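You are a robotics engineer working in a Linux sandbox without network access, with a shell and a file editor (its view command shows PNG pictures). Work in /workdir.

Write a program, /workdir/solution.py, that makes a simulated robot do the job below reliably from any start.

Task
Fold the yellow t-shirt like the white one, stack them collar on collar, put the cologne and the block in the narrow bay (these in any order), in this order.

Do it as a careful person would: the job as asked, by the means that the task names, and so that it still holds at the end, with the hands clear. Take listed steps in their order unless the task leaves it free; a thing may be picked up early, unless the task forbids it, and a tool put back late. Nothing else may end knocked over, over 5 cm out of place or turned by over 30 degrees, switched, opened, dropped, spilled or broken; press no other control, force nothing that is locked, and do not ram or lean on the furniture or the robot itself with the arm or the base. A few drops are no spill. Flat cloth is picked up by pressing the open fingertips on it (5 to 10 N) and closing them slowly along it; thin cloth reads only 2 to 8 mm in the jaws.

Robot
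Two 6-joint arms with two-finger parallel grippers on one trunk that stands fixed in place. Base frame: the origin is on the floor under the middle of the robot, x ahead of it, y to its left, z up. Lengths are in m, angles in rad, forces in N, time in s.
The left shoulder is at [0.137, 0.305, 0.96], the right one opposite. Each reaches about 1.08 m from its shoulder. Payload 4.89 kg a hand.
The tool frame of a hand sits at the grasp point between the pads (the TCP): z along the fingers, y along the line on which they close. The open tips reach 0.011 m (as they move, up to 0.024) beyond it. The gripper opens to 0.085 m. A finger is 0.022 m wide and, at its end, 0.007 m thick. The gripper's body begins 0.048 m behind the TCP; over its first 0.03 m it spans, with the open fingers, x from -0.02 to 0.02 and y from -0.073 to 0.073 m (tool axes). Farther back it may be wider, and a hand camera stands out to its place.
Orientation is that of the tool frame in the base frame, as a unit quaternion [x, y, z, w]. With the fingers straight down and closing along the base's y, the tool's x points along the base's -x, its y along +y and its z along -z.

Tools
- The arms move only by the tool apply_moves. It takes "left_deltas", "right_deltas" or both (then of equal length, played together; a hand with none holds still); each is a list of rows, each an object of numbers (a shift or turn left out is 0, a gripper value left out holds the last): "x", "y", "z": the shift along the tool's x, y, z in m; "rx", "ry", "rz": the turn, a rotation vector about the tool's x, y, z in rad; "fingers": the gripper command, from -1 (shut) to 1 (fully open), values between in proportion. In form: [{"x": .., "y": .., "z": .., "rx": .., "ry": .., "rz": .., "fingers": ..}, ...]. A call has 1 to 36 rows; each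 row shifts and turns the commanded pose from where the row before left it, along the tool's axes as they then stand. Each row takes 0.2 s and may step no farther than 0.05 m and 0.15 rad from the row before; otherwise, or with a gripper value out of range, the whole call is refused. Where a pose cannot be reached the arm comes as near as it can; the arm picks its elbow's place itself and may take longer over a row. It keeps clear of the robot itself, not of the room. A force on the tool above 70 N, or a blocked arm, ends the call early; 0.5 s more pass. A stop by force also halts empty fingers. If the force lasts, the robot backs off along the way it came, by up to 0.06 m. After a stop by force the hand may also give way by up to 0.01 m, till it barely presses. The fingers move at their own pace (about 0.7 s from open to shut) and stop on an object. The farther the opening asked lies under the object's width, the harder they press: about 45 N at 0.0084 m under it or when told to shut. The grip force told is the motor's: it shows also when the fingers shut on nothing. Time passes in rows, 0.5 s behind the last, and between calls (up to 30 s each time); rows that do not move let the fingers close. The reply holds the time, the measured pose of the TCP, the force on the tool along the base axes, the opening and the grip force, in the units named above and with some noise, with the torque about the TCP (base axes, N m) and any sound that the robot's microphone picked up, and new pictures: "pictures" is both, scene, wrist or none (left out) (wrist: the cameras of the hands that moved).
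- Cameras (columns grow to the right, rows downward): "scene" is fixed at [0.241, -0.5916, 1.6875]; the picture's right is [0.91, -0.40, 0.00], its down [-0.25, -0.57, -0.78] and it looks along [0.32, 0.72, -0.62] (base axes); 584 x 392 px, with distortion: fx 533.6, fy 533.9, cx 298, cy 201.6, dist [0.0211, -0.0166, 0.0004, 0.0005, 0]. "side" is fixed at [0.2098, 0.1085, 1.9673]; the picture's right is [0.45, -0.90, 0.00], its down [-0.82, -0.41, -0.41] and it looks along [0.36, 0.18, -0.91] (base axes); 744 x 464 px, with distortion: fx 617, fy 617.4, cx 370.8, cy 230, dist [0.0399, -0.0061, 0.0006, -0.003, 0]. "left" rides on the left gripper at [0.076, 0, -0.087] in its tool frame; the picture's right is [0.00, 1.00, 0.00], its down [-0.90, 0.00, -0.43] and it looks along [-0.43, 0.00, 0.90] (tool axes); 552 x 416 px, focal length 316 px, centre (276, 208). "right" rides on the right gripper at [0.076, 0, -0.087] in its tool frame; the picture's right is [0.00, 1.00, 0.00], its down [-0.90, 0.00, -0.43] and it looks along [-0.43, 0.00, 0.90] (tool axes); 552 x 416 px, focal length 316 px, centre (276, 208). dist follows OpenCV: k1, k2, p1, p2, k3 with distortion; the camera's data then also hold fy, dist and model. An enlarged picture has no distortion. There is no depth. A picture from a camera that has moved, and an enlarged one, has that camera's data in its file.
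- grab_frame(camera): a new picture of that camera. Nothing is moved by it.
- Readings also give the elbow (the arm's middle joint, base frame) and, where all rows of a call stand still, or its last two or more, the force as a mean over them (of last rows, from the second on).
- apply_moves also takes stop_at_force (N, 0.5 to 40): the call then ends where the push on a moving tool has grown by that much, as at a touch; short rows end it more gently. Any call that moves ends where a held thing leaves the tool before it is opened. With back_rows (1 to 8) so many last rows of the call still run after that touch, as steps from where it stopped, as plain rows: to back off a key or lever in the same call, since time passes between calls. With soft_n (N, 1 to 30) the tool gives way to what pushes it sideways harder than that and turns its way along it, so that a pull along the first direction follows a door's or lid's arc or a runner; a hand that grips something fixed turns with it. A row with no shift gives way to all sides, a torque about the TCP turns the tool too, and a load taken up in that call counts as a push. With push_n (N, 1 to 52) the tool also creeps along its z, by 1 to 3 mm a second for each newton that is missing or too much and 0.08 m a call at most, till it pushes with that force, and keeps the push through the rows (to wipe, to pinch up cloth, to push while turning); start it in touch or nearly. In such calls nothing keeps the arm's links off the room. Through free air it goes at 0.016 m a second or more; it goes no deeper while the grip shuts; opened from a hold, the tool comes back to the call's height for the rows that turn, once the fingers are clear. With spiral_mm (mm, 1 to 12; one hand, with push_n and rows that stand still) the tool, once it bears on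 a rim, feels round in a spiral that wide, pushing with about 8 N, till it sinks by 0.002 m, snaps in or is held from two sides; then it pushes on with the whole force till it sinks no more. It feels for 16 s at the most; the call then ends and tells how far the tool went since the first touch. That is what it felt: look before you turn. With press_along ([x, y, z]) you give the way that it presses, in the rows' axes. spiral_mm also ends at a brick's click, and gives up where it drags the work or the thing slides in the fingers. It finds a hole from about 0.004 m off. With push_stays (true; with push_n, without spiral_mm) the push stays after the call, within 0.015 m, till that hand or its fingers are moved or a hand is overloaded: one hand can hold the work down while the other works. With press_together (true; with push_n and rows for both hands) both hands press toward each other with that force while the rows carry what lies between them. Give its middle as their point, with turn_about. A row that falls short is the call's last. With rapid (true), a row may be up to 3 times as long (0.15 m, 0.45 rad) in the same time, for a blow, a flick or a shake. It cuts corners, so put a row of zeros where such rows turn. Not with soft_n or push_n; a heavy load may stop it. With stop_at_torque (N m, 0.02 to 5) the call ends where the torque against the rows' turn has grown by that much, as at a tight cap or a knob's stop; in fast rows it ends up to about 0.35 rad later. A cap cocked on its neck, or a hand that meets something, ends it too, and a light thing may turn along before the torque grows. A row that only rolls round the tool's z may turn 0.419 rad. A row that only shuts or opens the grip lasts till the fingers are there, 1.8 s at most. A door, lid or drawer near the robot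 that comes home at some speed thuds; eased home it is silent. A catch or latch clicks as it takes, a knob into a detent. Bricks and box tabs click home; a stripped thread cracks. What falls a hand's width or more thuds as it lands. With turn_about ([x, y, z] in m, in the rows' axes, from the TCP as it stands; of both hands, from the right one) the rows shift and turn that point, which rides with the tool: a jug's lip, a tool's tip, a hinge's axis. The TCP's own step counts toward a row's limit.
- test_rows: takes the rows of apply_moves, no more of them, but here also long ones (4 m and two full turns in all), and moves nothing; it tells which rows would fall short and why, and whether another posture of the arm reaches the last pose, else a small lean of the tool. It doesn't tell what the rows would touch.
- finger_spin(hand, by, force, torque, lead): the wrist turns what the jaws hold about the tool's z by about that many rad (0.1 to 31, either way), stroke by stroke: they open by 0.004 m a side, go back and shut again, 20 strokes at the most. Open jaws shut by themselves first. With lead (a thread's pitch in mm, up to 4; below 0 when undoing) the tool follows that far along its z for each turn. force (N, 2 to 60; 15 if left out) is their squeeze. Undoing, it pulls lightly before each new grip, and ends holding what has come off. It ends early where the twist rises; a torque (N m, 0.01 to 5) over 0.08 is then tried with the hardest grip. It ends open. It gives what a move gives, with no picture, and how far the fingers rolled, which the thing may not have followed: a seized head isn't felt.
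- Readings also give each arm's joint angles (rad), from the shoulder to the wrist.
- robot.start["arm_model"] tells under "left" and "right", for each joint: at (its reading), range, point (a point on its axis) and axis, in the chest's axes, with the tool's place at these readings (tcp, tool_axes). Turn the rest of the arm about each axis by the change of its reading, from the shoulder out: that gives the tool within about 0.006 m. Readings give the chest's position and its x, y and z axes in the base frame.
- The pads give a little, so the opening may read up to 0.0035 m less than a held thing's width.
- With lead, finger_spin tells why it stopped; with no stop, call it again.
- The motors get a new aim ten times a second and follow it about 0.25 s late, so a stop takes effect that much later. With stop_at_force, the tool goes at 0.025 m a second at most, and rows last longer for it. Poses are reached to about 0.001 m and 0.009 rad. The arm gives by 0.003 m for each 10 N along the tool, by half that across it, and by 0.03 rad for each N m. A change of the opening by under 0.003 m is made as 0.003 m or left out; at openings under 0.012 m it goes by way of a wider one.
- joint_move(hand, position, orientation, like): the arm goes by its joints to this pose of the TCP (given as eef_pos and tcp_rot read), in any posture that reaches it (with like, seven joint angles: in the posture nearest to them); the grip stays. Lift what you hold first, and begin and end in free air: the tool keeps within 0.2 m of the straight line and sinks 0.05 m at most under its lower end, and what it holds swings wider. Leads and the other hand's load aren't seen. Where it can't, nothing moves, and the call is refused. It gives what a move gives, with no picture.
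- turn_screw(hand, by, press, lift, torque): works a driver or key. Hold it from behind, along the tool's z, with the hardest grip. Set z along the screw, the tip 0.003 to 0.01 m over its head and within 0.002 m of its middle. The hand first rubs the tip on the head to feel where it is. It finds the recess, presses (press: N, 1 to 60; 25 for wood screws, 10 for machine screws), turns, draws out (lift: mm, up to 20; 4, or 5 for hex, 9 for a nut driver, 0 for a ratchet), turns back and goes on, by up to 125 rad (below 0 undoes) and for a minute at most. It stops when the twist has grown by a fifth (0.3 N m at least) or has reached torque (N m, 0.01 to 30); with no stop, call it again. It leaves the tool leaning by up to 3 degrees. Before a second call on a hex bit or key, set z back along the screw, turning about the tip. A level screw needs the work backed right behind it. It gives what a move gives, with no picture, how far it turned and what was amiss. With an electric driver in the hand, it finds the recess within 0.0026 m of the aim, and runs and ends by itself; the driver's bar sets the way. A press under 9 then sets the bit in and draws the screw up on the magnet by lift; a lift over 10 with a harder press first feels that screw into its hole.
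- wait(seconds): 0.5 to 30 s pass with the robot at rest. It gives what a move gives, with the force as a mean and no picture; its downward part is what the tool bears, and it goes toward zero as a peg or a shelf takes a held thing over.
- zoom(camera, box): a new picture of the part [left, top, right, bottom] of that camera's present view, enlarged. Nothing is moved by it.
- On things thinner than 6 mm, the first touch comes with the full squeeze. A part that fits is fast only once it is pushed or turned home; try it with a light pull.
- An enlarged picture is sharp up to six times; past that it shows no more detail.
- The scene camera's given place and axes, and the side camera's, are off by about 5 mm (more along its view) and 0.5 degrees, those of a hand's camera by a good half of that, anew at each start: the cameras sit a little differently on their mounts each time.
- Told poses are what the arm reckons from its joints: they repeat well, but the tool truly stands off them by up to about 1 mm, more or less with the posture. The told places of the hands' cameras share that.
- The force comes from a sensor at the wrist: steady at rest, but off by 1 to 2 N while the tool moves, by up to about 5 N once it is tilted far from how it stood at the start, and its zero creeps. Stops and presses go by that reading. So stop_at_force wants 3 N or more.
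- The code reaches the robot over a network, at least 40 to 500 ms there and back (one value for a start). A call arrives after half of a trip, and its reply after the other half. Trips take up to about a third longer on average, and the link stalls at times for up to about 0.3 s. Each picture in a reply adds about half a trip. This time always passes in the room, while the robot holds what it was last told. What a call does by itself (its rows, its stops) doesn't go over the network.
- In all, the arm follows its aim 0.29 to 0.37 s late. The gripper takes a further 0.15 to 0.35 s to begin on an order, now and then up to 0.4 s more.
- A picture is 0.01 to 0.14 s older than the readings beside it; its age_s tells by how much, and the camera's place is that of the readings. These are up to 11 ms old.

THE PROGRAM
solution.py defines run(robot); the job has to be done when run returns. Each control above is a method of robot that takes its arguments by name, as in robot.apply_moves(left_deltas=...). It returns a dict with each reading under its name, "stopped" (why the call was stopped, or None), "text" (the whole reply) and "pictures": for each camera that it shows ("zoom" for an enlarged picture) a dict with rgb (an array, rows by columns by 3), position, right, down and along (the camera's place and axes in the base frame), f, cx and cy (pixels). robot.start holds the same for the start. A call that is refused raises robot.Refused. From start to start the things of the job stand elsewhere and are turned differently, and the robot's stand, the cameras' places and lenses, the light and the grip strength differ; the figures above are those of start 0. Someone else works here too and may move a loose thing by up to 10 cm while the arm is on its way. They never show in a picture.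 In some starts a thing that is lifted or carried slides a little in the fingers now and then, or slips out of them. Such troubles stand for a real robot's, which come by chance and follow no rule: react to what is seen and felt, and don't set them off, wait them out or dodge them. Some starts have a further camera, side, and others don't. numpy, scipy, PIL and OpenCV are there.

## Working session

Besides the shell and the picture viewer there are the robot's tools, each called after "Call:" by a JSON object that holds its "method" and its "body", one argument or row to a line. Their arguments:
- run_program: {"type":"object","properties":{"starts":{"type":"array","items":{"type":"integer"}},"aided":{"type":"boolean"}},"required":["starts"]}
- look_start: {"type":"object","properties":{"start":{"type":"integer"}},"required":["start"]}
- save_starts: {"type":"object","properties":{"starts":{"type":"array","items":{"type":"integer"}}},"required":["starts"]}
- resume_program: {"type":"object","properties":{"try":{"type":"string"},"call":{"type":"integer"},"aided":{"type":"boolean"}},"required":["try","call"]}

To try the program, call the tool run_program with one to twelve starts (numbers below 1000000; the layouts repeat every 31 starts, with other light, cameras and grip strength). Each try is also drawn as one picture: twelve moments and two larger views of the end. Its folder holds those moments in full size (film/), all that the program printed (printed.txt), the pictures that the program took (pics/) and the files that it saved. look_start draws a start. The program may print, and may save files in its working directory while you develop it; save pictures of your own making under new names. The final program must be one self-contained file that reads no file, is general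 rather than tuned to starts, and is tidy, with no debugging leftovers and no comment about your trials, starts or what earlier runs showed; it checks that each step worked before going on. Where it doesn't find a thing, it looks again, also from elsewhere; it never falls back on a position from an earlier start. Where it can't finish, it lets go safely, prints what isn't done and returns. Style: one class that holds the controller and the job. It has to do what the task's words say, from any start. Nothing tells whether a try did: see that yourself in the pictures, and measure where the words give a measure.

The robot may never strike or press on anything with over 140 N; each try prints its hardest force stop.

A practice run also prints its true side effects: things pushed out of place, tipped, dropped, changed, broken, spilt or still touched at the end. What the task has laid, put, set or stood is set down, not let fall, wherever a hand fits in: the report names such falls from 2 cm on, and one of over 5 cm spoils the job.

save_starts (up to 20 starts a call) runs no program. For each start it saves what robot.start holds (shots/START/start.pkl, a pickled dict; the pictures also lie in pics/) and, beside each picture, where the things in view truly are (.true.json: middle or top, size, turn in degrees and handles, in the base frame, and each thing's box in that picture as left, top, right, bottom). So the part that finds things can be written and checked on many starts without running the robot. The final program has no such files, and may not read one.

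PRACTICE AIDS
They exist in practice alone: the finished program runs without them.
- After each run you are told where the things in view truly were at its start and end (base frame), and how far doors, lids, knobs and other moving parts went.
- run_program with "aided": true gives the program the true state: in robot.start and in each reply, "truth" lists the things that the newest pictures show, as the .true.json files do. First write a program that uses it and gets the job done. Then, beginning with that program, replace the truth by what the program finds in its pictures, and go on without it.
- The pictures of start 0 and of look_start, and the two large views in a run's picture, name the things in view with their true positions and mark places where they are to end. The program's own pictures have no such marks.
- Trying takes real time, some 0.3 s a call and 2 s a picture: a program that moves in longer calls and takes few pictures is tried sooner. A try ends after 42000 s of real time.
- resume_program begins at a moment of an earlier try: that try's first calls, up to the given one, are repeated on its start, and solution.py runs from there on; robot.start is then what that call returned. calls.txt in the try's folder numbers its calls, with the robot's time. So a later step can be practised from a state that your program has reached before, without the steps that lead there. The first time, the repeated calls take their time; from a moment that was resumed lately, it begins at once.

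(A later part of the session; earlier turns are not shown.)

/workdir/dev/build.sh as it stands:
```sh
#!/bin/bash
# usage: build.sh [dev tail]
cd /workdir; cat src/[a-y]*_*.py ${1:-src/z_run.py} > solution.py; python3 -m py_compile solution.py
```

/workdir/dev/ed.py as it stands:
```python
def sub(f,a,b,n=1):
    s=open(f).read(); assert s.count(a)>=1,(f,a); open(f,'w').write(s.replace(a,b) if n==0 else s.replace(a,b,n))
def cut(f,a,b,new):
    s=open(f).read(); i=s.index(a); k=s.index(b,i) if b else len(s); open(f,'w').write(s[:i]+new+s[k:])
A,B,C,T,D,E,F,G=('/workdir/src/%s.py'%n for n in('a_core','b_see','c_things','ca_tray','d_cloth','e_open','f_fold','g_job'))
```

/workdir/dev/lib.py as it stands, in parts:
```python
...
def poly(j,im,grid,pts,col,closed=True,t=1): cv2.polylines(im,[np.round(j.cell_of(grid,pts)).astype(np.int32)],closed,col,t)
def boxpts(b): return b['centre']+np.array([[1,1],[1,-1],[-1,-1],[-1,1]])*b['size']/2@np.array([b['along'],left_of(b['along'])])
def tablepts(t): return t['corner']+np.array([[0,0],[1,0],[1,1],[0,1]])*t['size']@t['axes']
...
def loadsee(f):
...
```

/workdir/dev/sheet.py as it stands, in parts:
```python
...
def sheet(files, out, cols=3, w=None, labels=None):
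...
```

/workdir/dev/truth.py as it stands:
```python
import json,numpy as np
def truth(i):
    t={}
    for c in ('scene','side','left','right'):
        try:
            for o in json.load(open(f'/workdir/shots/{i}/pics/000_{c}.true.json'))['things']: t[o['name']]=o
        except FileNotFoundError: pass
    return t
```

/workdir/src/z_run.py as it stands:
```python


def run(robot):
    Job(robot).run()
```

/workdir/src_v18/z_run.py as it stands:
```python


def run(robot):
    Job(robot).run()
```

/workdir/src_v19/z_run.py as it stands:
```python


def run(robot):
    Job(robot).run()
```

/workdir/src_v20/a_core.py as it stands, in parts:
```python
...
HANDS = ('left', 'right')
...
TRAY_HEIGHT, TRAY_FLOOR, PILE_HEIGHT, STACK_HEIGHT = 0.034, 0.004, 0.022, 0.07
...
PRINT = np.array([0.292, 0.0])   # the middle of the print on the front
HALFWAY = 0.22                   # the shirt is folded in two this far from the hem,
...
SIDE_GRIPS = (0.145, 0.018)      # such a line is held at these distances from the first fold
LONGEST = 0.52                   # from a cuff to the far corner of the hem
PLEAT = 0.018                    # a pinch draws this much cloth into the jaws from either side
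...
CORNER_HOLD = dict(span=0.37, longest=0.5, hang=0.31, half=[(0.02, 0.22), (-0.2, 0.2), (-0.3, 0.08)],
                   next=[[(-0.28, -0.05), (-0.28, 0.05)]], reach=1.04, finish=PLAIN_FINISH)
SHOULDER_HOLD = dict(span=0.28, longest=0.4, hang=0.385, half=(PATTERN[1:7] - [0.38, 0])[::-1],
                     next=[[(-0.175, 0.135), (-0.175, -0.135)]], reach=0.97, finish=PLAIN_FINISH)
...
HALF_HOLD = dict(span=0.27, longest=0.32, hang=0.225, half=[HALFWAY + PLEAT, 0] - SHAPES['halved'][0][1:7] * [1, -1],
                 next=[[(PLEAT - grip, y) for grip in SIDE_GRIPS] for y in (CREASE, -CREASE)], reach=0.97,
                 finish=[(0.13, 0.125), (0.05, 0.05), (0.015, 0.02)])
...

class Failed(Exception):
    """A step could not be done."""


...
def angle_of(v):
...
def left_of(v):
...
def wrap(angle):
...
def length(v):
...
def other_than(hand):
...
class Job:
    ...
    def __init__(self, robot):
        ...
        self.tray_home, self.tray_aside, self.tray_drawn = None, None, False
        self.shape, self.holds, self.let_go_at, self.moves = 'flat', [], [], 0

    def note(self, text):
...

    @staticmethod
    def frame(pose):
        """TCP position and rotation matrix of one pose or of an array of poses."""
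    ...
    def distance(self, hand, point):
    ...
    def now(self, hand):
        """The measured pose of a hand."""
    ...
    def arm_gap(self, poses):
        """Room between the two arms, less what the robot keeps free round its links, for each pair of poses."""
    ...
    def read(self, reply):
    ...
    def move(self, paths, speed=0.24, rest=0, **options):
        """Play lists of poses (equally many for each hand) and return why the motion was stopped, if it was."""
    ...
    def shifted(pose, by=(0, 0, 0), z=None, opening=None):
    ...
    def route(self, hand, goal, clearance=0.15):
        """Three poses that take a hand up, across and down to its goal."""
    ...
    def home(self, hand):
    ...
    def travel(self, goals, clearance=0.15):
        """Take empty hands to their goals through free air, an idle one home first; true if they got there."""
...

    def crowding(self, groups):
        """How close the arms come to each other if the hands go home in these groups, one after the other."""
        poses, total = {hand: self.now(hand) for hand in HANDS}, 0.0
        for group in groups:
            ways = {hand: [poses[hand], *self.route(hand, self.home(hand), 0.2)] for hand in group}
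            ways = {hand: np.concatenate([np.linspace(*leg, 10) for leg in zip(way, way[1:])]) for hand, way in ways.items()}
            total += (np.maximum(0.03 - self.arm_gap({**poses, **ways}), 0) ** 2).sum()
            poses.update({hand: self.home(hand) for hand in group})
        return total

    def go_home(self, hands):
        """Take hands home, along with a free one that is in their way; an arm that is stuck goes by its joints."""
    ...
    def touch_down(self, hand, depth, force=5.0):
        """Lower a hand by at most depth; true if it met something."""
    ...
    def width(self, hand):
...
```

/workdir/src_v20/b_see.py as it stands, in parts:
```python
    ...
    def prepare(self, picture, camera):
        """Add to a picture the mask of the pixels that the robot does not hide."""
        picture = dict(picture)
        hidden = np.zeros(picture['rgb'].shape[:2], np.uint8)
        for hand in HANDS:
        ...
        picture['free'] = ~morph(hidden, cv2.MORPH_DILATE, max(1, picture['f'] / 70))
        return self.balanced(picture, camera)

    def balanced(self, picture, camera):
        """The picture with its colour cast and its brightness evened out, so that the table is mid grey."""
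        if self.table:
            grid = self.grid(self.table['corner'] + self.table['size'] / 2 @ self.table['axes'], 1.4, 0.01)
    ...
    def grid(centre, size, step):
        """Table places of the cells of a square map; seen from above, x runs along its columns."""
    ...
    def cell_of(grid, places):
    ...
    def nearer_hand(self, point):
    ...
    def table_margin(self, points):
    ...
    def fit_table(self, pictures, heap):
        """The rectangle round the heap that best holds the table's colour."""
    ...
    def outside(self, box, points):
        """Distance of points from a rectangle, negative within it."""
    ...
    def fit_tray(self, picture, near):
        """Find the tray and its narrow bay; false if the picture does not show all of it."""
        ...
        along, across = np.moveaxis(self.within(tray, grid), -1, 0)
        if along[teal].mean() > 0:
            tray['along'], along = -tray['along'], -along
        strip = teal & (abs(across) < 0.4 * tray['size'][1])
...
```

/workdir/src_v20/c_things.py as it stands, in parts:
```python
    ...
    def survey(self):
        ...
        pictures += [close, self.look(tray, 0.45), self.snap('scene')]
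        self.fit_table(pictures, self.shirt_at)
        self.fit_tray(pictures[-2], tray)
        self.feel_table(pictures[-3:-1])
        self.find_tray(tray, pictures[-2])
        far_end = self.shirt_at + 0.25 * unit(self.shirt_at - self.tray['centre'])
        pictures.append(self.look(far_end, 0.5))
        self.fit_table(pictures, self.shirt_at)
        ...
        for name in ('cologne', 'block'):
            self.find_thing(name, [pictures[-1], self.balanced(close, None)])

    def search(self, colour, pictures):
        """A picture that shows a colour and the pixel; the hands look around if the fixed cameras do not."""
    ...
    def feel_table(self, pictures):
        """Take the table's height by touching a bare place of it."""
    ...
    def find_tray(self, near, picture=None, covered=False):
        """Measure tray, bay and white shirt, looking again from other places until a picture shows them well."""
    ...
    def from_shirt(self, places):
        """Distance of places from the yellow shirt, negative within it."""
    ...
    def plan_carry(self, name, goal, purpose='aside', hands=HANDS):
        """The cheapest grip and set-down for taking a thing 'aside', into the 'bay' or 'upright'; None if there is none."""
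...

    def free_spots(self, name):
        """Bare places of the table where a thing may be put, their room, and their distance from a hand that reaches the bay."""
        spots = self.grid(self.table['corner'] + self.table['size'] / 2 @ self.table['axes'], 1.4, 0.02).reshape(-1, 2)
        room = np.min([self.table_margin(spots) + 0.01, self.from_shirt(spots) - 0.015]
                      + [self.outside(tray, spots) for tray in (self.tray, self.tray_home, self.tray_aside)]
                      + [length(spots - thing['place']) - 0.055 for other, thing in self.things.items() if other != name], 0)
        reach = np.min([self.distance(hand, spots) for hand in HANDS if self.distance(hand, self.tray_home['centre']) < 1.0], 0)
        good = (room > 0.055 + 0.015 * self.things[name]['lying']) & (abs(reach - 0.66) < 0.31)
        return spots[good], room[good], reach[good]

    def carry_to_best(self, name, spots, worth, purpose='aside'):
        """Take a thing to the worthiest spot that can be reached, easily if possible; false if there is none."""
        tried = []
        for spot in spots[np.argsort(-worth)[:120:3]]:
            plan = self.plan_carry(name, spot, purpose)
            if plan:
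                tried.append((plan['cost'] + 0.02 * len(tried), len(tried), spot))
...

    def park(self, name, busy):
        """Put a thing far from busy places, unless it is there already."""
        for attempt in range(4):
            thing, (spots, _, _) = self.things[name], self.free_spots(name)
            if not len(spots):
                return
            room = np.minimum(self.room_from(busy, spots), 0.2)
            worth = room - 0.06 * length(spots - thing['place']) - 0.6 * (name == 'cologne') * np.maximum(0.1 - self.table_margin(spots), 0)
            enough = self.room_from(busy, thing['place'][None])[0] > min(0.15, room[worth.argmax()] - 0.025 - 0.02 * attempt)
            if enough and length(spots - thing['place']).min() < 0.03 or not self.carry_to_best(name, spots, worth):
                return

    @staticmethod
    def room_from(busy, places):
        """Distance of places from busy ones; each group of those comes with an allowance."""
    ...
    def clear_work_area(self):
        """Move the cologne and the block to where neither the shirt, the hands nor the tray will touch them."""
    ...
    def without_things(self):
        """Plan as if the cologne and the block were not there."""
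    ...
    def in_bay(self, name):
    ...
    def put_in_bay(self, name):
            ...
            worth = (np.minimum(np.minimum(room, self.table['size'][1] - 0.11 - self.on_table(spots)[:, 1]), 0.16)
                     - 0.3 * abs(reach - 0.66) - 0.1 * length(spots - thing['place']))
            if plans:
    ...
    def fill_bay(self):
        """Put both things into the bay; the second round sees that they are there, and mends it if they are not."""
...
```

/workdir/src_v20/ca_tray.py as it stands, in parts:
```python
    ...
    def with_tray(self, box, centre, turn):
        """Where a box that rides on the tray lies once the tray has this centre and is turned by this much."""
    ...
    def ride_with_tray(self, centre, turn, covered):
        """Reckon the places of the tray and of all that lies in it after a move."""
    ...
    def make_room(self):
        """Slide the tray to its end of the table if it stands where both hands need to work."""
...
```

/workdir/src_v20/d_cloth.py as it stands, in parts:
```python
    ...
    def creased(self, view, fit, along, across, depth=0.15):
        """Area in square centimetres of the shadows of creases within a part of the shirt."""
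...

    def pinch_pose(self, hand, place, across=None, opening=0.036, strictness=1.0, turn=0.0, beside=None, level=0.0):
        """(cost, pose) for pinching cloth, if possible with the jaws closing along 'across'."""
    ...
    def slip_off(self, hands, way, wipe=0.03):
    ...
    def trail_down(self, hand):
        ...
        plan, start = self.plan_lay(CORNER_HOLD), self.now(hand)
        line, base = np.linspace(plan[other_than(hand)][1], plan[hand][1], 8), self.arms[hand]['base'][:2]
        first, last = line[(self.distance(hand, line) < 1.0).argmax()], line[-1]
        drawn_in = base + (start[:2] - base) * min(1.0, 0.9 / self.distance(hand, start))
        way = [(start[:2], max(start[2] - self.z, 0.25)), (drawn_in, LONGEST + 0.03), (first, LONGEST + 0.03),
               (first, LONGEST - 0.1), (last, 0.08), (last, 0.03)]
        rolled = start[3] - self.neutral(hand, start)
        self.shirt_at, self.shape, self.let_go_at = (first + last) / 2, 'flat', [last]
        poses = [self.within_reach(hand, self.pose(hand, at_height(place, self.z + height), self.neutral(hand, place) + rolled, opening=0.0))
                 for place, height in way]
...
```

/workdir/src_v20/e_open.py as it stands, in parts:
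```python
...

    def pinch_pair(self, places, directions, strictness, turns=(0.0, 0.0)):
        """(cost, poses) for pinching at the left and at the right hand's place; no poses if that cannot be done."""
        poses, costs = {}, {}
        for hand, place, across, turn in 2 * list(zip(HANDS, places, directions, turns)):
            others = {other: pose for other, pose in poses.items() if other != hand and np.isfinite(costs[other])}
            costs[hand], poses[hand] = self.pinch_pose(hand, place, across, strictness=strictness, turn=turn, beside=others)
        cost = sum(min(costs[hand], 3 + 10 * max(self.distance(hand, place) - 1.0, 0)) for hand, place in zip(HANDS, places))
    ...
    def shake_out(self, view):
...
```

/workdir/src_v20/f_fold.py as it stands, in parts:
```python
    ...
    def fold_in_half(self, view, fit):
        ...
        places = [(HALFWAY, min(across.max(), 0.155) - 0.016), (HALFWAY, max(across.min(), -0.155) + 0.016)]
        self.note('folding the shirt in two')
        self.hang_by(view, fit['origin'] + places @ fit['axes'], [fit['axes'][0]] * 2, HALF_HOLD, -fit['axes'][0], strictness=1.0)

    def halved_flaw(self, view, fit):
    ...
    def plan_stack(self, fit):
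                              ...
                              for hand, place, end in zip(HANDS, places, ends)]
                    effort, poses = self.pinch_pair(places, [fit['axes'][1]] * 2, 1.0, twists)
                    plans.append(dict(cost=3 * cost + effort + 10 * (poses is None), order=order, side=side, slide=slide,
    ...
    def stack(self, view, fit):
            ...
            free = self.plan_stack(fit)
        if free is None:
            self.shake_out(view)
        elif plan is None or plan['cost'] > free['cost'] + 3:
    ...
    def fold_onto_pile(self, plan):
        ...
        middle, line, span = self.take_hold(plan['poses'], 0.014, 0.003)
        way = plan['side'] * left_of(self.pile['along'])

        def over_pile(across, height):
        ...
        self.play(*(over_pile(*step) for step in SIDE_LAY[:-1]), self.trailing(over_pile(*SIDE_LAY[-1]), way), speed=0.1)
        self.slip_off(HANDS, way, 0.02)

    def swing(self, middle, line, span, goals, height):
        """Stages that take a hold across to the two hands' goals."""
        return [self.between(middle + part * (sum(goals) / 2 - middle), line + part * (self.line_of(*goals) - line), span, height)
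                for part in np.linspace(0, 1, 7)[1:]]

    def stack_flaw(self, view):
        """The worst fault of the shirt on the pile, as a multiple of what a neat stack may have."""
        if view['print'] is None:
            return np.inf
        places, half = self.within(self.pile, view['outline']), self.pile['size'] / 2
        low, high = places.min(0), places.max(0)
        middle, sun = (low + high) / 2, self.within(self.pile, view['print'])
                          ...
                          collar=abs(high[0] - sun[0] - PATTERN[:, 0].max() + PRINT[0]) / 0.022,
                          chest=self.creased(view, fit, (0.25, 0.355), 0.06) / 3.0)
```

View /workdir/view/a.png

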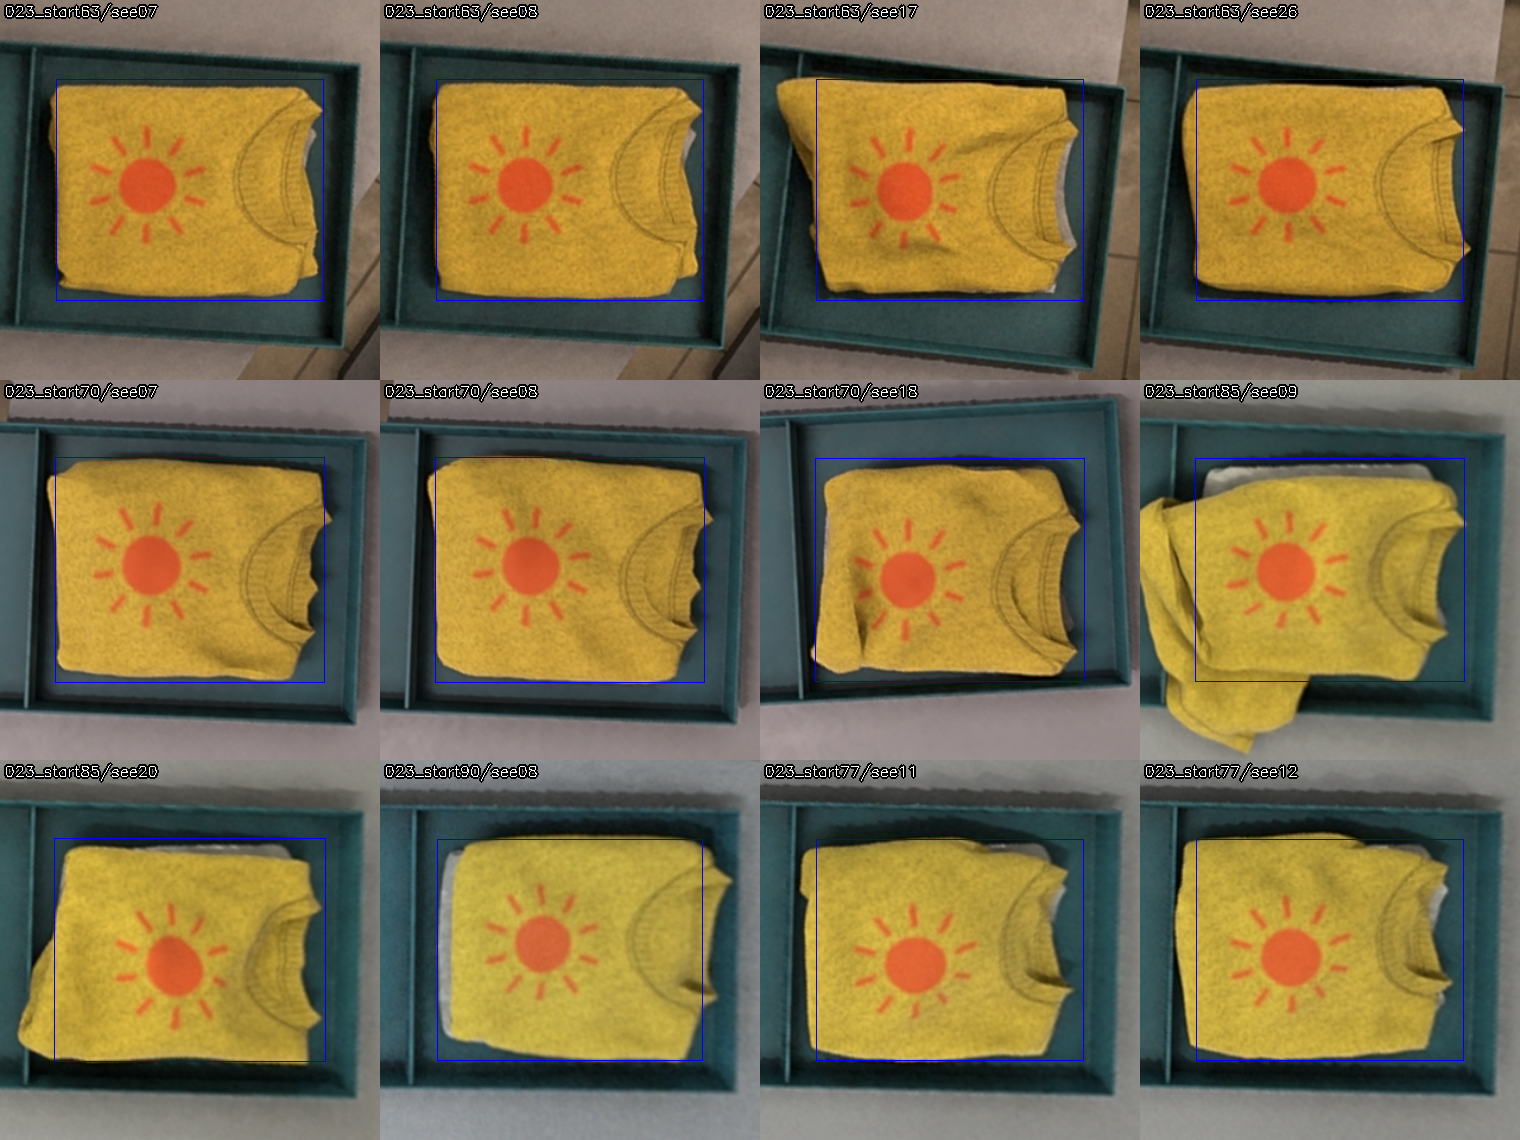

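```bash
cd /workdir/dev; cp -r ../src ../src_v21; python3 - <<'E'
from ed import *
# colour balance from the raw picture, also for the pictures taken before the table was known
sub(B,'''        picture = dict(picture)
        hidden =''','''        picture = dict(picture, raw=picture['rgb'], camera=camera)
        hidden =''')
sub(B,'''        return self.balanced(picture, camera)

    def balanced(self, picture, camera):
        """The picture with its colour cast and its brightness evened out, so that the table is mid grey."""
''','''        return self.balanced(picture)

    def balanced(self, picture):
        """The picture with its colour cast and its brightness evened out, so that the table is mid grey."""
        picture, camera = dict(picture, rgb=picture['raw']), picture['camera']
''')
sub(C,'''        self.fit_table(pictures, self.shirt_at)
        self.fit_tray(pictures[-2], tray)
        self.feel_table(pictures[-3:-1])
        self.find_tray(tray, pictures[-2])
''','''        self.fit_table(pictures, self.shirt_at)
        close, over_tray = map(self.balanced, pictures[-3:-1])
        self.fit_tray(over_tray, tray)
        self.feel_table([close, over_tray])
        self.find_tray(tray, over_tray)
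''')
sub(C,"[pictures[-1], self.balanced(close, None)]","[pictures[-1], close]")
sub(B,'''        if along[teal].mean() > 0:
            tray['along'], along''','''        shirts = inner & (rgb[..., 0] > np.maximum(0.88 * rgb[..., 1], 70))
        known = np.sign(self.tray['along'] @ tray['along']) if self.pile else 0.0
        if along[shirts].sum() + 0.02 * known * (shirts.sum() + 1) < 0:     # the shirts lie at the end away from the bay
            tray['along'], along''')
# homing
cut(A,'    def crowding(','    def go_home(','''    def crowding(self, groups):
        """How far the arms close in on each other if the hands go home in these groups, one after the other."""
        poses, gaps = {hand: self.now(hand) for hand in HANDS}, []
        for group in groups:
            ways = {hand: [poses[hand], *self.route(hand, self.home(hand))] for hand in group}
            ways = {hand: np.concatenate([np.linspace(*leg, 25) for leg in zip(way, way[1:])]) for hand, way in ways.items()}
            gaps += list(np.minimum(self.arm_gap({**poses, **ways}), 0.05))
            poses.update({hand: self.home(hand) for hand in group})
        return (np.maximum.accumulate(gaps) - gaps).max()

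''')
sub(A,"self.route(hand, self.home(hand), 0.2)","self.route(hand, self.home(hand))")
# trail_down within reach
sub(D,'''        line, base = np.linspace(plan[other_than(hand)][1], plan[hand][1], 8), self.arms[hand]['base'][:2]
        first, last = line[(self.distance(hand, line) < 1.0).argmax()], line[-1]
        drawn_in = base + (start[:2] - base) * min(1.0, 0.9 / self.distance(hand, start))
        way = [(start[:2], max(start[2] - self.z, 0.25)), (drawn_in, LONGEST + 0.03), (first, LONGEST + 0.03),
''','''        line, base = np.linspace(plan[other_than(hand)][1], plan[hand][1], 8), self.arms[hand]['base'][:2]

        def drawn_in(place, reach):
            return base + (place - base) * min(1.0, reach / self.distance(hand, place))

        first, last = drawn_in(line[np.maximum(self.distance(hand, line), 0.98).argmin()], 0.95), line[-1]
        way = [(start[:2], max(start[2] - self.z, 0.25)), (drawn_in(start[:2], 0.9), LONGEST + 0.03), (first, LONGEST + 0.03),
''')
# parking spots
cut(C,'    def free_spots(','    def carry_to_best(','''    def free_spots(self, name):
        """Bare places of the table to which a hand can take a thing, their room, and their distance from a hand that reaches the bay."""
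        thing = self.things[name]
        spots = self.grid(self.table['corner'] + self.table['size'] / 2 @ self.table['axes'], 1.4, 0.02).reshape(-1, 2)
        room = np.min([self.table_margin(spots) + 0.01, self.from_shirt(spots) - 0.015]
                      + [self.outside(tray, spots) for tray in (self.tray, self.tray_home, self.tray_aside)]
                      + [length(spots - known['place']) - 0.055 for other, known in self.things.items() if other != name], 0)

        def reach_with(place, most):
            hands = {self.nearer_hand(place), *(hand for hand in HANDS if self.distance(hand, place) < most)}
            return np.min([self.distance(hand, spots) for hand in hands], 0)

        good = (room > 0.055 + 0.015 * thing['lying']) & (abs(reach_with(thing['place'], 1.04) - 0.66) < 0.31)
        return spots[good], room[good], reach_with(self.tray_home['centre'], 1.0)[good]

''')
cut(C,'    def park(self','    @staticmethod\n    def room_from','''    def park(self, name, busy):
        """Put a thing far from busy places, unless it is there already."""
        for attempt in range(4):
            thing, (spots, _, reach) = self.things[name], self.free_spots(name)
            if not len(spots):
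                return
            room = np.minimum(self.room_from(busy, spots), 0.2)
            worth = room - 0.06 * length(spots - thing['place']) - 0.04 * (reach > 0.97)
            worth -= 0.6 * (name == 'cologne') * np.maximum(0.1 - self.table_margin(spots), 0)
            enough = self.room_from(busy, thing['place'][None])[0] > min(0.15, room[worth.argmax()] - 0.025 - 0.02 * attempt)
            if enough and length(spots - thing['place']).min() < 0.03 or not self.carry_to_best(name, spots, worth):
                return

''')
sub(C,"- 0.3 * abs(reach - 0.66) - 0.1 * length(spots - thing['place']))","- 0.3 * abs(reach - 0.66) - 0.1 * length(spots - thing['place']) - (reach > 0.97))")
# wider pinch at the collar end
sub(E,'''    def pinch_pair(self, places, directions, strictness, turns=(0.0, 0.0)):''','''    def pinch_pair(self, places, directions, strictness, turns=(0.0, 0.0), openings=(2 * PLEAT,) * 2):''')
sub(E,'''        for hand, place, across, turn in 2 * list(zip(HANDS, places, directions, turns)):''','''        for hand, place, across, turn, opening in 2 * list(zip(HANDS, places, directions, turns, openings)):''')
sub(E,"self.pinch_pose(hand, place, across, strictness=strictness, turn=turn, beside=others)","self.pinch_pose(hand, place, across, opening, strictness, turn, others)")
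sub(D,"across=None, opening=0.036,","across=None, opening=2 * PLEAT,")
sub(F,"self.pinch_pair(places, [fit['axes'][1]] * 2, 1.0, twists)","self.pinch_pair(places, [fit['axes'][1]] * 2, 1.0, twists, SIDE_OPENINGS[::order])")
sub(A,'''LONGEST =''','''SIDE_OPENINGS = (0.045, 0.036)   # the jaws' openings there; the wider one has to gather the loose lower half as well
LONGEST =''')
# progress guard and pats
sub(F,'''        if free is None:
            self.shake_out(view)''','''        self.preparations += 1
        if free is None or self.preparations > 6:
            self.shake_out(view)''')
sub(F,'''        self.note('folding the shirt in two')
''','''        self.note('folding the shirt in two')
        self.preparations = 0
''')
sub(A,"self.shape, self.holds, self.let_go_at, self.moves = 'flat', [], [], 0","self.shape, self.holds, self.let_go_at = 'flat', [], []\n        self.moves = self.preparations = 0")
sub(F,'''        self.slip_off(HANDS, way, 0.02)
''','''        self.slip_off(HANDS, way, 0.02)
        self.pat_down(way)

    def pat_down(self, way):
        """Settle the folds with light touches, beginning at the side that was laid last."""
        for along, across in PATS:
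            place = self.pile['centre'] + along * self.pile['along'] + across * way
            with contextlib.suppress(Failed):
                hand, pose = self.best_pinch(place, self.pile['along'], opening=0.025, level=TRAY_HEIGHT + 0.006)
                if self.travel({hand: self.shifted(pose, z=self.z + 0.095)}, 0.11):
                    self.touch_down(hand, 0.07, 4.0)
                    self.move({hand: [self.shifted(self.now(hand), z=self.z + 0.11)]})
''')
sub(A,'''

class Failed(''','''PATS = [(-0.09, 0.068), (-0.09, -0.068), (-0.03, 0.068), (0.04, 0.068), (-0.02, -0.068)]     # (along, across) on the pile


class Failed(''')
sub(F,'''        way = plan['side'] * left_of(self.pile['along'])
''','''        self.note('the jaws hold %.1f and %.1f mm of cloth' % tuple(1000 * self.width(hand) for hand in HANDS[::plan['order']]))
        way = plan['side'] * left_of(self.pile['along'])
''')
E
grep -n "PATS" -B3 -A3 ../src/a_core.py; cat > t_chest.py <<'E'
from lib import *
import re
for R in sorted(glob.glob('/workdir/runs/02[1-3]*')):
    L=open(R+'/log.txt').read().split('\n')
    for i,l in enumerate(L):
        if 'folded:' in l:
            see=[re.search(r'see\d+',x).group(0) for x in L[:i] if '  see' in x][-1]
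            j,v,d=loadsee(R+'/'+see+'.pkl')
            if v['print'] is None: continue
            fit=dict(origin=v['print']-PRINT[0]*j.pile['along'],axes=np.array([j.pile['along'],left_of(j.pile['along'])]))
            print(R[14:],see,' '.join('%.2f'%j.creased(v,fit,a,b,c) for a,b,c in(((0.25,0.355),0.06,0.15),((0.235,0.355),0.07,0.15),((0.24,0.355),0.07,0.2))),l[22:])
E
python3 t_chest.py
```

```text
55-
56-# The way of the hands over the pile: (across, height). It lays one side down, turns back and ends with the other.
57-SIDE_LAY = [(0.085, 0.33), (-0.03, 0.24), (-0.114, 0.195), (-0.073, 0.164), (0.0, 0.07), (0.053, 0.029), (0.069, 0.019)]
58:PATS = [(-0.09, 0.068), (-0.09, -0.068), (-0.03, 0.068), (0.04, 0.068), (-0.02, -0.068)]     # (along, across) on the pile
59-
60-
61-class Failed(Exception):
021_start0 see08 0.00 0.00 0.00 dges 1.25 size 1.11 jutting 0.23 middle 1.06 collar 0.19 chest 0.00
021_start14 see07 0.12 0.35 0.00 dges 0.90 size 0.70 jutting 0.28 middle 0.41 collar 0.29 chest 0.04
021_start18 see07 0.00 0.00 0.00 dges 1.22 size 1.07 jutting 0.67 middle 1.04 collar 0.39 chest 0.00
021_start27 see07 0.00 0.00 0.00 dges 1.07 size 0.90 jutting 0.21 middle 0.73 collar 0.19 chest 0.00
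021_start28 see07 0.16 4.07 2.13 dges 2.92 size 3.27 jutting 1.54 middle 1.08 collar 0.15 chest 0.05
021_start4 see07 0.00 0.00 0.00 dges 0.90 size 0.58 jutting 0.70 middle 0.56 collar 0.06 chest 0.00
021_start6 see07 0.00 0.00 0.00 dges 0.71 size 0.84 jutting 0.21 middle 0.36 collar 0.08 chest 0.00
022_start33 see10 0.00 0.00 0.00 dges 0.24 size 0.36 jutting 0.37 middle 0.29 collar 0.08 chest 0.00
022_start34 see08 0.00 0.00 0.00 dges 0.20 size 0.20 jutting 0.10 middle 0.16 collar 0.18 chest 0.00
022_start36 see08 0.00 0.00 0.00 dges 0.48 size 0.53 jutting 0.35 middle 0.60 collar 0.01 chest 0.00
022_start38 see07 0.00 0.00 0.00 dges 0.48 size 0.14 jutting 0.20 middle 0.04 collar 0.36 chest 0.00
022_start40 see11 0.00 0.00 0.00 dges 0.14 size 0.07 jutting 0.32 middle 0.05 collar 0.02 chest 0.00
022_start42 see08 0.00 0.00 0.00 dges 0.49 size 0.44 jutting 0.54 middle 0.12 collar 0.39 chest 0.00
022_start43 see09 0.07 0.07 0.00 dges 0.57 size 0.62 jutting 0.48 middle 0.03 collar 0.21 chest 0.02
022_start47 see09 1.63 2.26 1.37 dges 0.52 size 0.17 jutting 0.35 middle 0.22 collar 0.26 chest 0.54
022_start48 see10 0.00 0.00 0.00 dges 0.43 size 0.41 jutting 0.34 middle 0.22 collar 0.26 chest 0.00
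022_start55 see08 0.00 0.00 0.00 dges 0.41 size 0.35 jutting 0.35 middle 0.22 collar 0.34 chest 0.00
023_start63 see07 0.00 0.00 0.00 dges 0.31 size 0.50 jutting 0.41 middle 0.20 collar 0.12 chest 0.00
023_start63 see08 0.00 0.00 0.00 dges 0.26 size 0.32 jutting 0.30 middle 0.21 collar 0.05 chest 0.00
023_start63 see17 3.52 3.52 1.17 dges 1.48 size 1.19 jutting 1.65 middle 0.20 collar 0.20 chest 1.16
023_start63 see26 0.00 0.00 0.00 dges 0.56 size 0.76 jutting 0.28 middle 0.19 collar 0.19 chest 0.00
023_start70 see07 0.00 0.00 0.00 dges 0.28 size 0.46 jutting 0.59 middle 0.13 collar 0.07 chest 0.00
023_start70 see08 0.00 0.00 0.00 dges 0.26 size 0.48 jutting 0.51 middle 0.12 collar 0.13 chest 0.00
023_start70 see18 3.13 4.45 3.05 dges 0.27 size 0.51 jutting 0.65 middle 0.37 collar 0.21 chest 1.04
023_start72 see13 0.00 0.00 0.00 dges 0.38 size 0.60 jutting 0.55 middle 0.45 collar 0.16 chest 0.00
023_start72 see14 0.00 0.00 0.00 dges 0.28 size 0.47 jutting 0.51 middle 0.54 collar 0.26 chest 0.00
023_start75 see10 0.00 0.00 0.00 dges 0.26 size 0.44 jutting 0.51 middle 0.34 collar 0.06 chest 0.00
023_start75 see11 0.00 0.00 0.00 dges 0.26 size 0.43 jutting 0.47 middle 0.42 collar 0.12 chest 0.00
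023_start77 see11 0.00 0.00 0.00 dges 0.58 size 0.04 jutting 0.32 middle 0.59 collar 0.87 chest 0.00
023_start77 see12 0.00 0.00 0.00 dges 0.77 size 0.24 jutting 0.23 middle 0.46 collar 0.69 chest 0.00
023_start81 see11 0.00 0.00 0.00 dges 0.54 size 0.25 jutting 0.32 middle 0.55 collar 0.39 chest 0.00
023_start81 see12 0.00 0.00 0.00 dges 0.44 size 0.11 jutting 0.15 middle 0.59 collar 0.28 chest 0.00
023_start82 see15 0.00 0.46 0.00 dges 0.27 size 0.07 jutting 0.47 middle 0.21 collar 0.38 chest 0.00
023_start82 see16 0.00 0.00 0.00 dges 0.27 size 0.16 jutting 0.37 middle 0.16 collar 0.25 chest 0.00
023_start84 see17 0.00 0.00 0.00 dges 0.42 size 0.53 jutting 0.50 middle 0.58 collar 0.07 chest 0.00
023_start84 see18 0.00 0.00 0.00 dges 0.38 size 0.37 jutting 0.48 middle 0.56 collar 0.08 chest 0.00
023_start85 see09 0.00 0.00 0.00 dges 2.78 size 2.72 jutting 1.42 middle 1.62 collar 0.04 chest 0.00
023_start85 see20 0.05 0.05 0.00 dges 1.31 size 1.09 jutting 0.83 middle 0.47 collar 1.23 chest 0.02
023_start88 see08 0.00 0.00 0.00 dges 0.17 size 0.23 jutting 0.32 middle 0.09 collar 0.27 chest 0.00
023_start88 see09 0.00 0.00 0.00 dges 0.24 size 0.21 jutting 0.27 middle 0.07 collar 0.24 chest 0.00
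023_start90 see07 0.00 0.00 0.00 dges 1.04 size 0.43 jutting 0.29 middle 0.08 collar 0.33 chest 0.00
023_start90 see08 0.00 0.00 0.00 dges 0.98 size 0.40 jutting 0.12 middle 0.13 collar 0.35 chest 0.00
```

```bash
cd /workdir/dev; python3 - <<'E'
from ed import *
sub(F,"chest=self.creased(view, fit, (0.25, 0.355), 0.06) / 3.0)","chest=self.creased(view, fit, (0.235, 0.355), 0.07) / 1.5)")
sub(A,"PATS = [(-0.09, 0.068), (-0.09, -0.068), (-0.03, 0.068), (0.04, 0.068), (-0.02, -0.068)]     # (along, across) on the pile","# Where the folded shirt is patted: (along, across) from the middle of the pile.\nPATS = [(-0.09, 0.068), (-0.09, -0.068), (-0.03, 0.068), (0.04, 0.068), (-0.02, -0.068)]")
E
cat > t_park.py <<'E'
from lib import *
ims=[];labs=[]
for R in sys.argv[1:]:
    j,v,d=loadsee(R+'/see01.pkl'); j.tray_home=j.tray_aside=j.tray; j.shirt_outline=v['outline'][::4]; log=[]
    grid=j.grid(j.table['corner']+j.table['size']/2@j.table['axes'],1.4,0.004); im=np.full(grid.shape[:2]+(3,),255,np.uint8)
    cell=lambda p:tuple(int(x) for x in j.cell_of(grid,p))
    def carry(name,goal,purpose='aside'):
        p=j.plan_carry(name,goal,purpose); cv2.arrowedLine(im,cell(j.things[name]['place']),cell(goal),(255,0,0) if name=='cologne' else (0,0,255),1,tipLength=0.05)
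        log.append('%s:%s%s%.1f'%(name[0],purpose[0],p['hand'][0].upper(),p['cost'])); j.things[name]=dict(j.things[name],place=goal)
    def slide(goal,turn=None,covered=False): j.ride_with_tray(goal['centre'],wrap(angle_of(goal['along'])-angle_of(j.tray['along'])),False); log.append('tray'); return True
    j.carry=carry; j.slide_tray=slide; j.note=lambda t:None; j.find_thing=lambda *a:None; j.find_tray=lambda *a,**k:None
    t=time.time(); j.make_room(); j.clear_work_area(); log.append('|')
    poly(j,im,grid,tablepts(j.table),(0,0,0)); poly(j,im,grid,boxpts(j.tray),(120,120,0)); poly(j,im,grid,v['outline'],(0,200,200))
    for n,th in j.things.items(): cv2.circle(im,cell(th['place']),6,(255,0,0) if n=='cologne' else (0,0,255),2)
    sl=[]
    for hold,side in((CORNER_HOLD,1),(CORNER_HOLD,-1),(SHOULDER_HOLD,1),(SHOULDER_HOLD,-1),(HALF_HOLD,None)):
        p=j.plan_lay(hold,side)
        with j.without_things(): q=j.plan_lay(hold,side)
        sl.append('%.0f/%.0f'%(1000*p['slack'],1000*q['slack']))
    poly(j,im,grid,p['cover'][:36],(0,160,0))
    order=1 if -p['along']@j.baseline>0 else -1
    j.shirt_outline=p['cover'][:36]; j.shirt_at=p['cover'][-1]
    fit=dict(axes=np.array([-p['along'],left_of(-p['along'])])); fit['origin']=(p['left'][1]+p['right'][1])/2+PLEAT*p['along']-HALFWAY*fit['axes'][0]
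    s=j.plan_stack(fit)
    with j.without_things(): f=j.plan_stack(fit)
    if s and s['slide']: poly(j,im,grid,boxpts(j.with_tray(j.tray,*s['slide'])),(200,0,200))
    slide(j.tray_home); j.shirt_outline=boxpts(j.pile); j.shirt_at=j.pile['centre']; j.fill_bay()
    print(R[-11:],' '.join(sl),'stack %s/%s'%tuple('%.1f'%x['cost'] if x else None for x in(s,f)),' '.join(log),j.in_bay('cologne'),j.in_bay('block'),'%.0fs'%(time.time()-t),flush=True)
    ims.append(im); labs.append(R[-7:])
sheet(ims,'/workdir/view/%s.png'%sys.argv[1][-11:-8],4,labels=labs)
E
(timeout 570 python3 t_park.py /workdir/runs/022* > /tmp/p1.txt 2>&1 &) ; timeout 570 python3 t_park.py /workdir/runs/023* ; cat /tmp/p1.txt
```

```text
023_start63 63/63 59/59 45/45 43/43 30/30 stack -0.2/-0.2 c:aL0.0 b:aL0.0 | tray c:aL0.0 c:aL0.0 c:aL0.0 c:aL0.0 c:aL0.0 c:aL0.0 c:aL0.0 c:aL0.0 b:aL0.1 b:aL0.0 b:aL0.0 b:aL0.0 b:aL0.0 b:aL0.0 b:aL0.0 b:aL0.0 c:aL0.0 c:aL0.0 c:aL0.0 c:aL0.0 c:aL0.0 c:aL0.0 c:aL0.0 c:aL0.0 b:aL0.0 b:aL0.0 b:aL0.0 b:aL0.0 b:aL0.0 b:aL0.0 b:aL0.0 b:aL0.0 False False 58s
023_start70 66/66 64/64 44/44 44/44 36/36 stack -0.1/-0.1 c:aL0.0 b:aL0.2 | tray c:bL0.0 b:bL0.7 True True 21s
023_start72 38/38 39/39 17/17 17/17 6/6 stack 0.1/0.1 b:aL0.3 c:aL0.2 | tray c:bL0.1 b:bL0.8 True True 18s
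023_start75 40/40 39/39 20/20 20/20 5/5 stack -0.2/-0.2 b:aL0.9 c:aL0.1 | tray c:bL0.0 b:bL0.7 True True 16s
023_start77 41/41 22/22 -9/-9 4/4 37/37 stack -0.3/-0.3 b:aR0.2 c:aR0.0 | tray c:bR0.1 b:bR0.6 True True 29s
023_start81 26/26 23/23 -9/-9 -2/-2 31/31 stack -0.4/-0.4 c:aR0.2 b:aR0.1 | tray c:bR0.3 b:bR0.3 True True 28s
023_start82 66/66 61/61 45/45 45/45 30/30 stack -0.0/-0.0 c:aL0.1 b:aL0.4 | tray c:bL0.1 b:bL0.9 True True 23s
023_start83 51/51 24/24 -4/-4 2/2 41/41 stack -0.2/-0.2 b:aR0.2 c:aR0.0 | tray c:bR0.2 b:bR0.8 True True 31s
023_start84 39/39 39/39 18/18 17/17 -3/-3 stack 0.5/0.5 c:aL0.4 b:aL0.5 | tray c:bL0.5 b:bL0.7 True True 22s
023_start85 36/36 25/25 -10/-10 2/2 40/40 stack -0.8/-0.8 c:aR0.0 b:aR0.3 | tray c:bR0.1 b:bR0.7 True True 27s
023_start88 39/39 42/42 8/8 15/15 49/49 stack -0.6/-0.6 b:aR0.0 c:aR0.0 | tray c:bR0.1 b:bR0.3 True True 29s
023_start90 45/45 24/24 -5/-5 1/1 40/40 stack -0.4/-0.4 b:aR0.1 c:aR0.0 | tray c:bR0.1 b:bR0.6 True True 32s
022_start33 31/31 20/20 9/9 4/4 25/25 stack 0.1/0.1 c:aR0.3 b:aR0.3 | tray c:bR0.5 b:bR0.3 True True 33s
022_start34 66/66 61/61 47/47 46/46 32/32 stack -0.1/-0.1 b:aL0.4 c:aL0.0 | tray c:bL0.0 b:bL1.3 True True 21s
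022_start36 39/39 41/41 17/17 18/18 -1/-1 stack 0.5/0.5 b:aL0.5 c:aL0.3 | tray c:bL0.4 b:bL0.7 True True 21s
022_start38 39/39 40/40 19/19 18/18 -3/-3 stack 0.3/0.3 c:aL0.2 b:aL0.1 | tray c:bL0.0 b:bL0.3 True True 20s
022_start40 51/51 44/44 21/21 21/21 34/34 stack -0.1/-0.1 c:aR0.2 b:aR0.5 | tray c:bR0.4 b:bR0.7 True True 31s
022_start42 53/53 41/41 -0/-0 8/8 56/68 stack -0.4/-0.4 tray b:aR1.0 | tray c:bR0.1 b:bR0.7 True True 36s
022_start43 65/65 41/41 24/24 17/17 48/48 stack -0.4/-0.4 b:aR0.3 c:aR0.3 | tray c:bL0.3 b:bR0.7 True True 35s
022_start47 55/55 45/45 15/15 22/22 58/58 stack -0.8/-0.8 b:aR0.1 c:aR0.2 | tray c:bR0.1 b:bR0.3 True True 30s
022_start48 40/40 39/39 18/18 18/18 0/0 stack 0.2/0.2 c:aL0.1 b:aL0.4 | tray c:bL0.0 b:bL0.8 True True 19s
022_start55 40/40 23/23 -8/-8 2/2 38/38 stack -1.0/-1.0 b:aR0.0 c:aR0.0 | tray c:bR0.1 b:bR0.3 True True 31s
022_start57 42/42 40/40 6/6 16/16 47/47 stack -0.6/-0.6 b:aR0.0 c:aR0.0 | tray c:bR0.1 b:bR0.3 True True 30s
```

```bash
cd /workdir; ls view | head -20; dev/build.sh; python3 -m pyflakes solution.py 2>&1 | head; grep -n "balanced(" solution.py; wc -l solution.py
```

```text
022.png
023.png
a.png
b.png
python3.13: No module named pyflakes
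473:        return self.balanced(picture)
475:    def balanced(self, picture):
2086 solution.py
```

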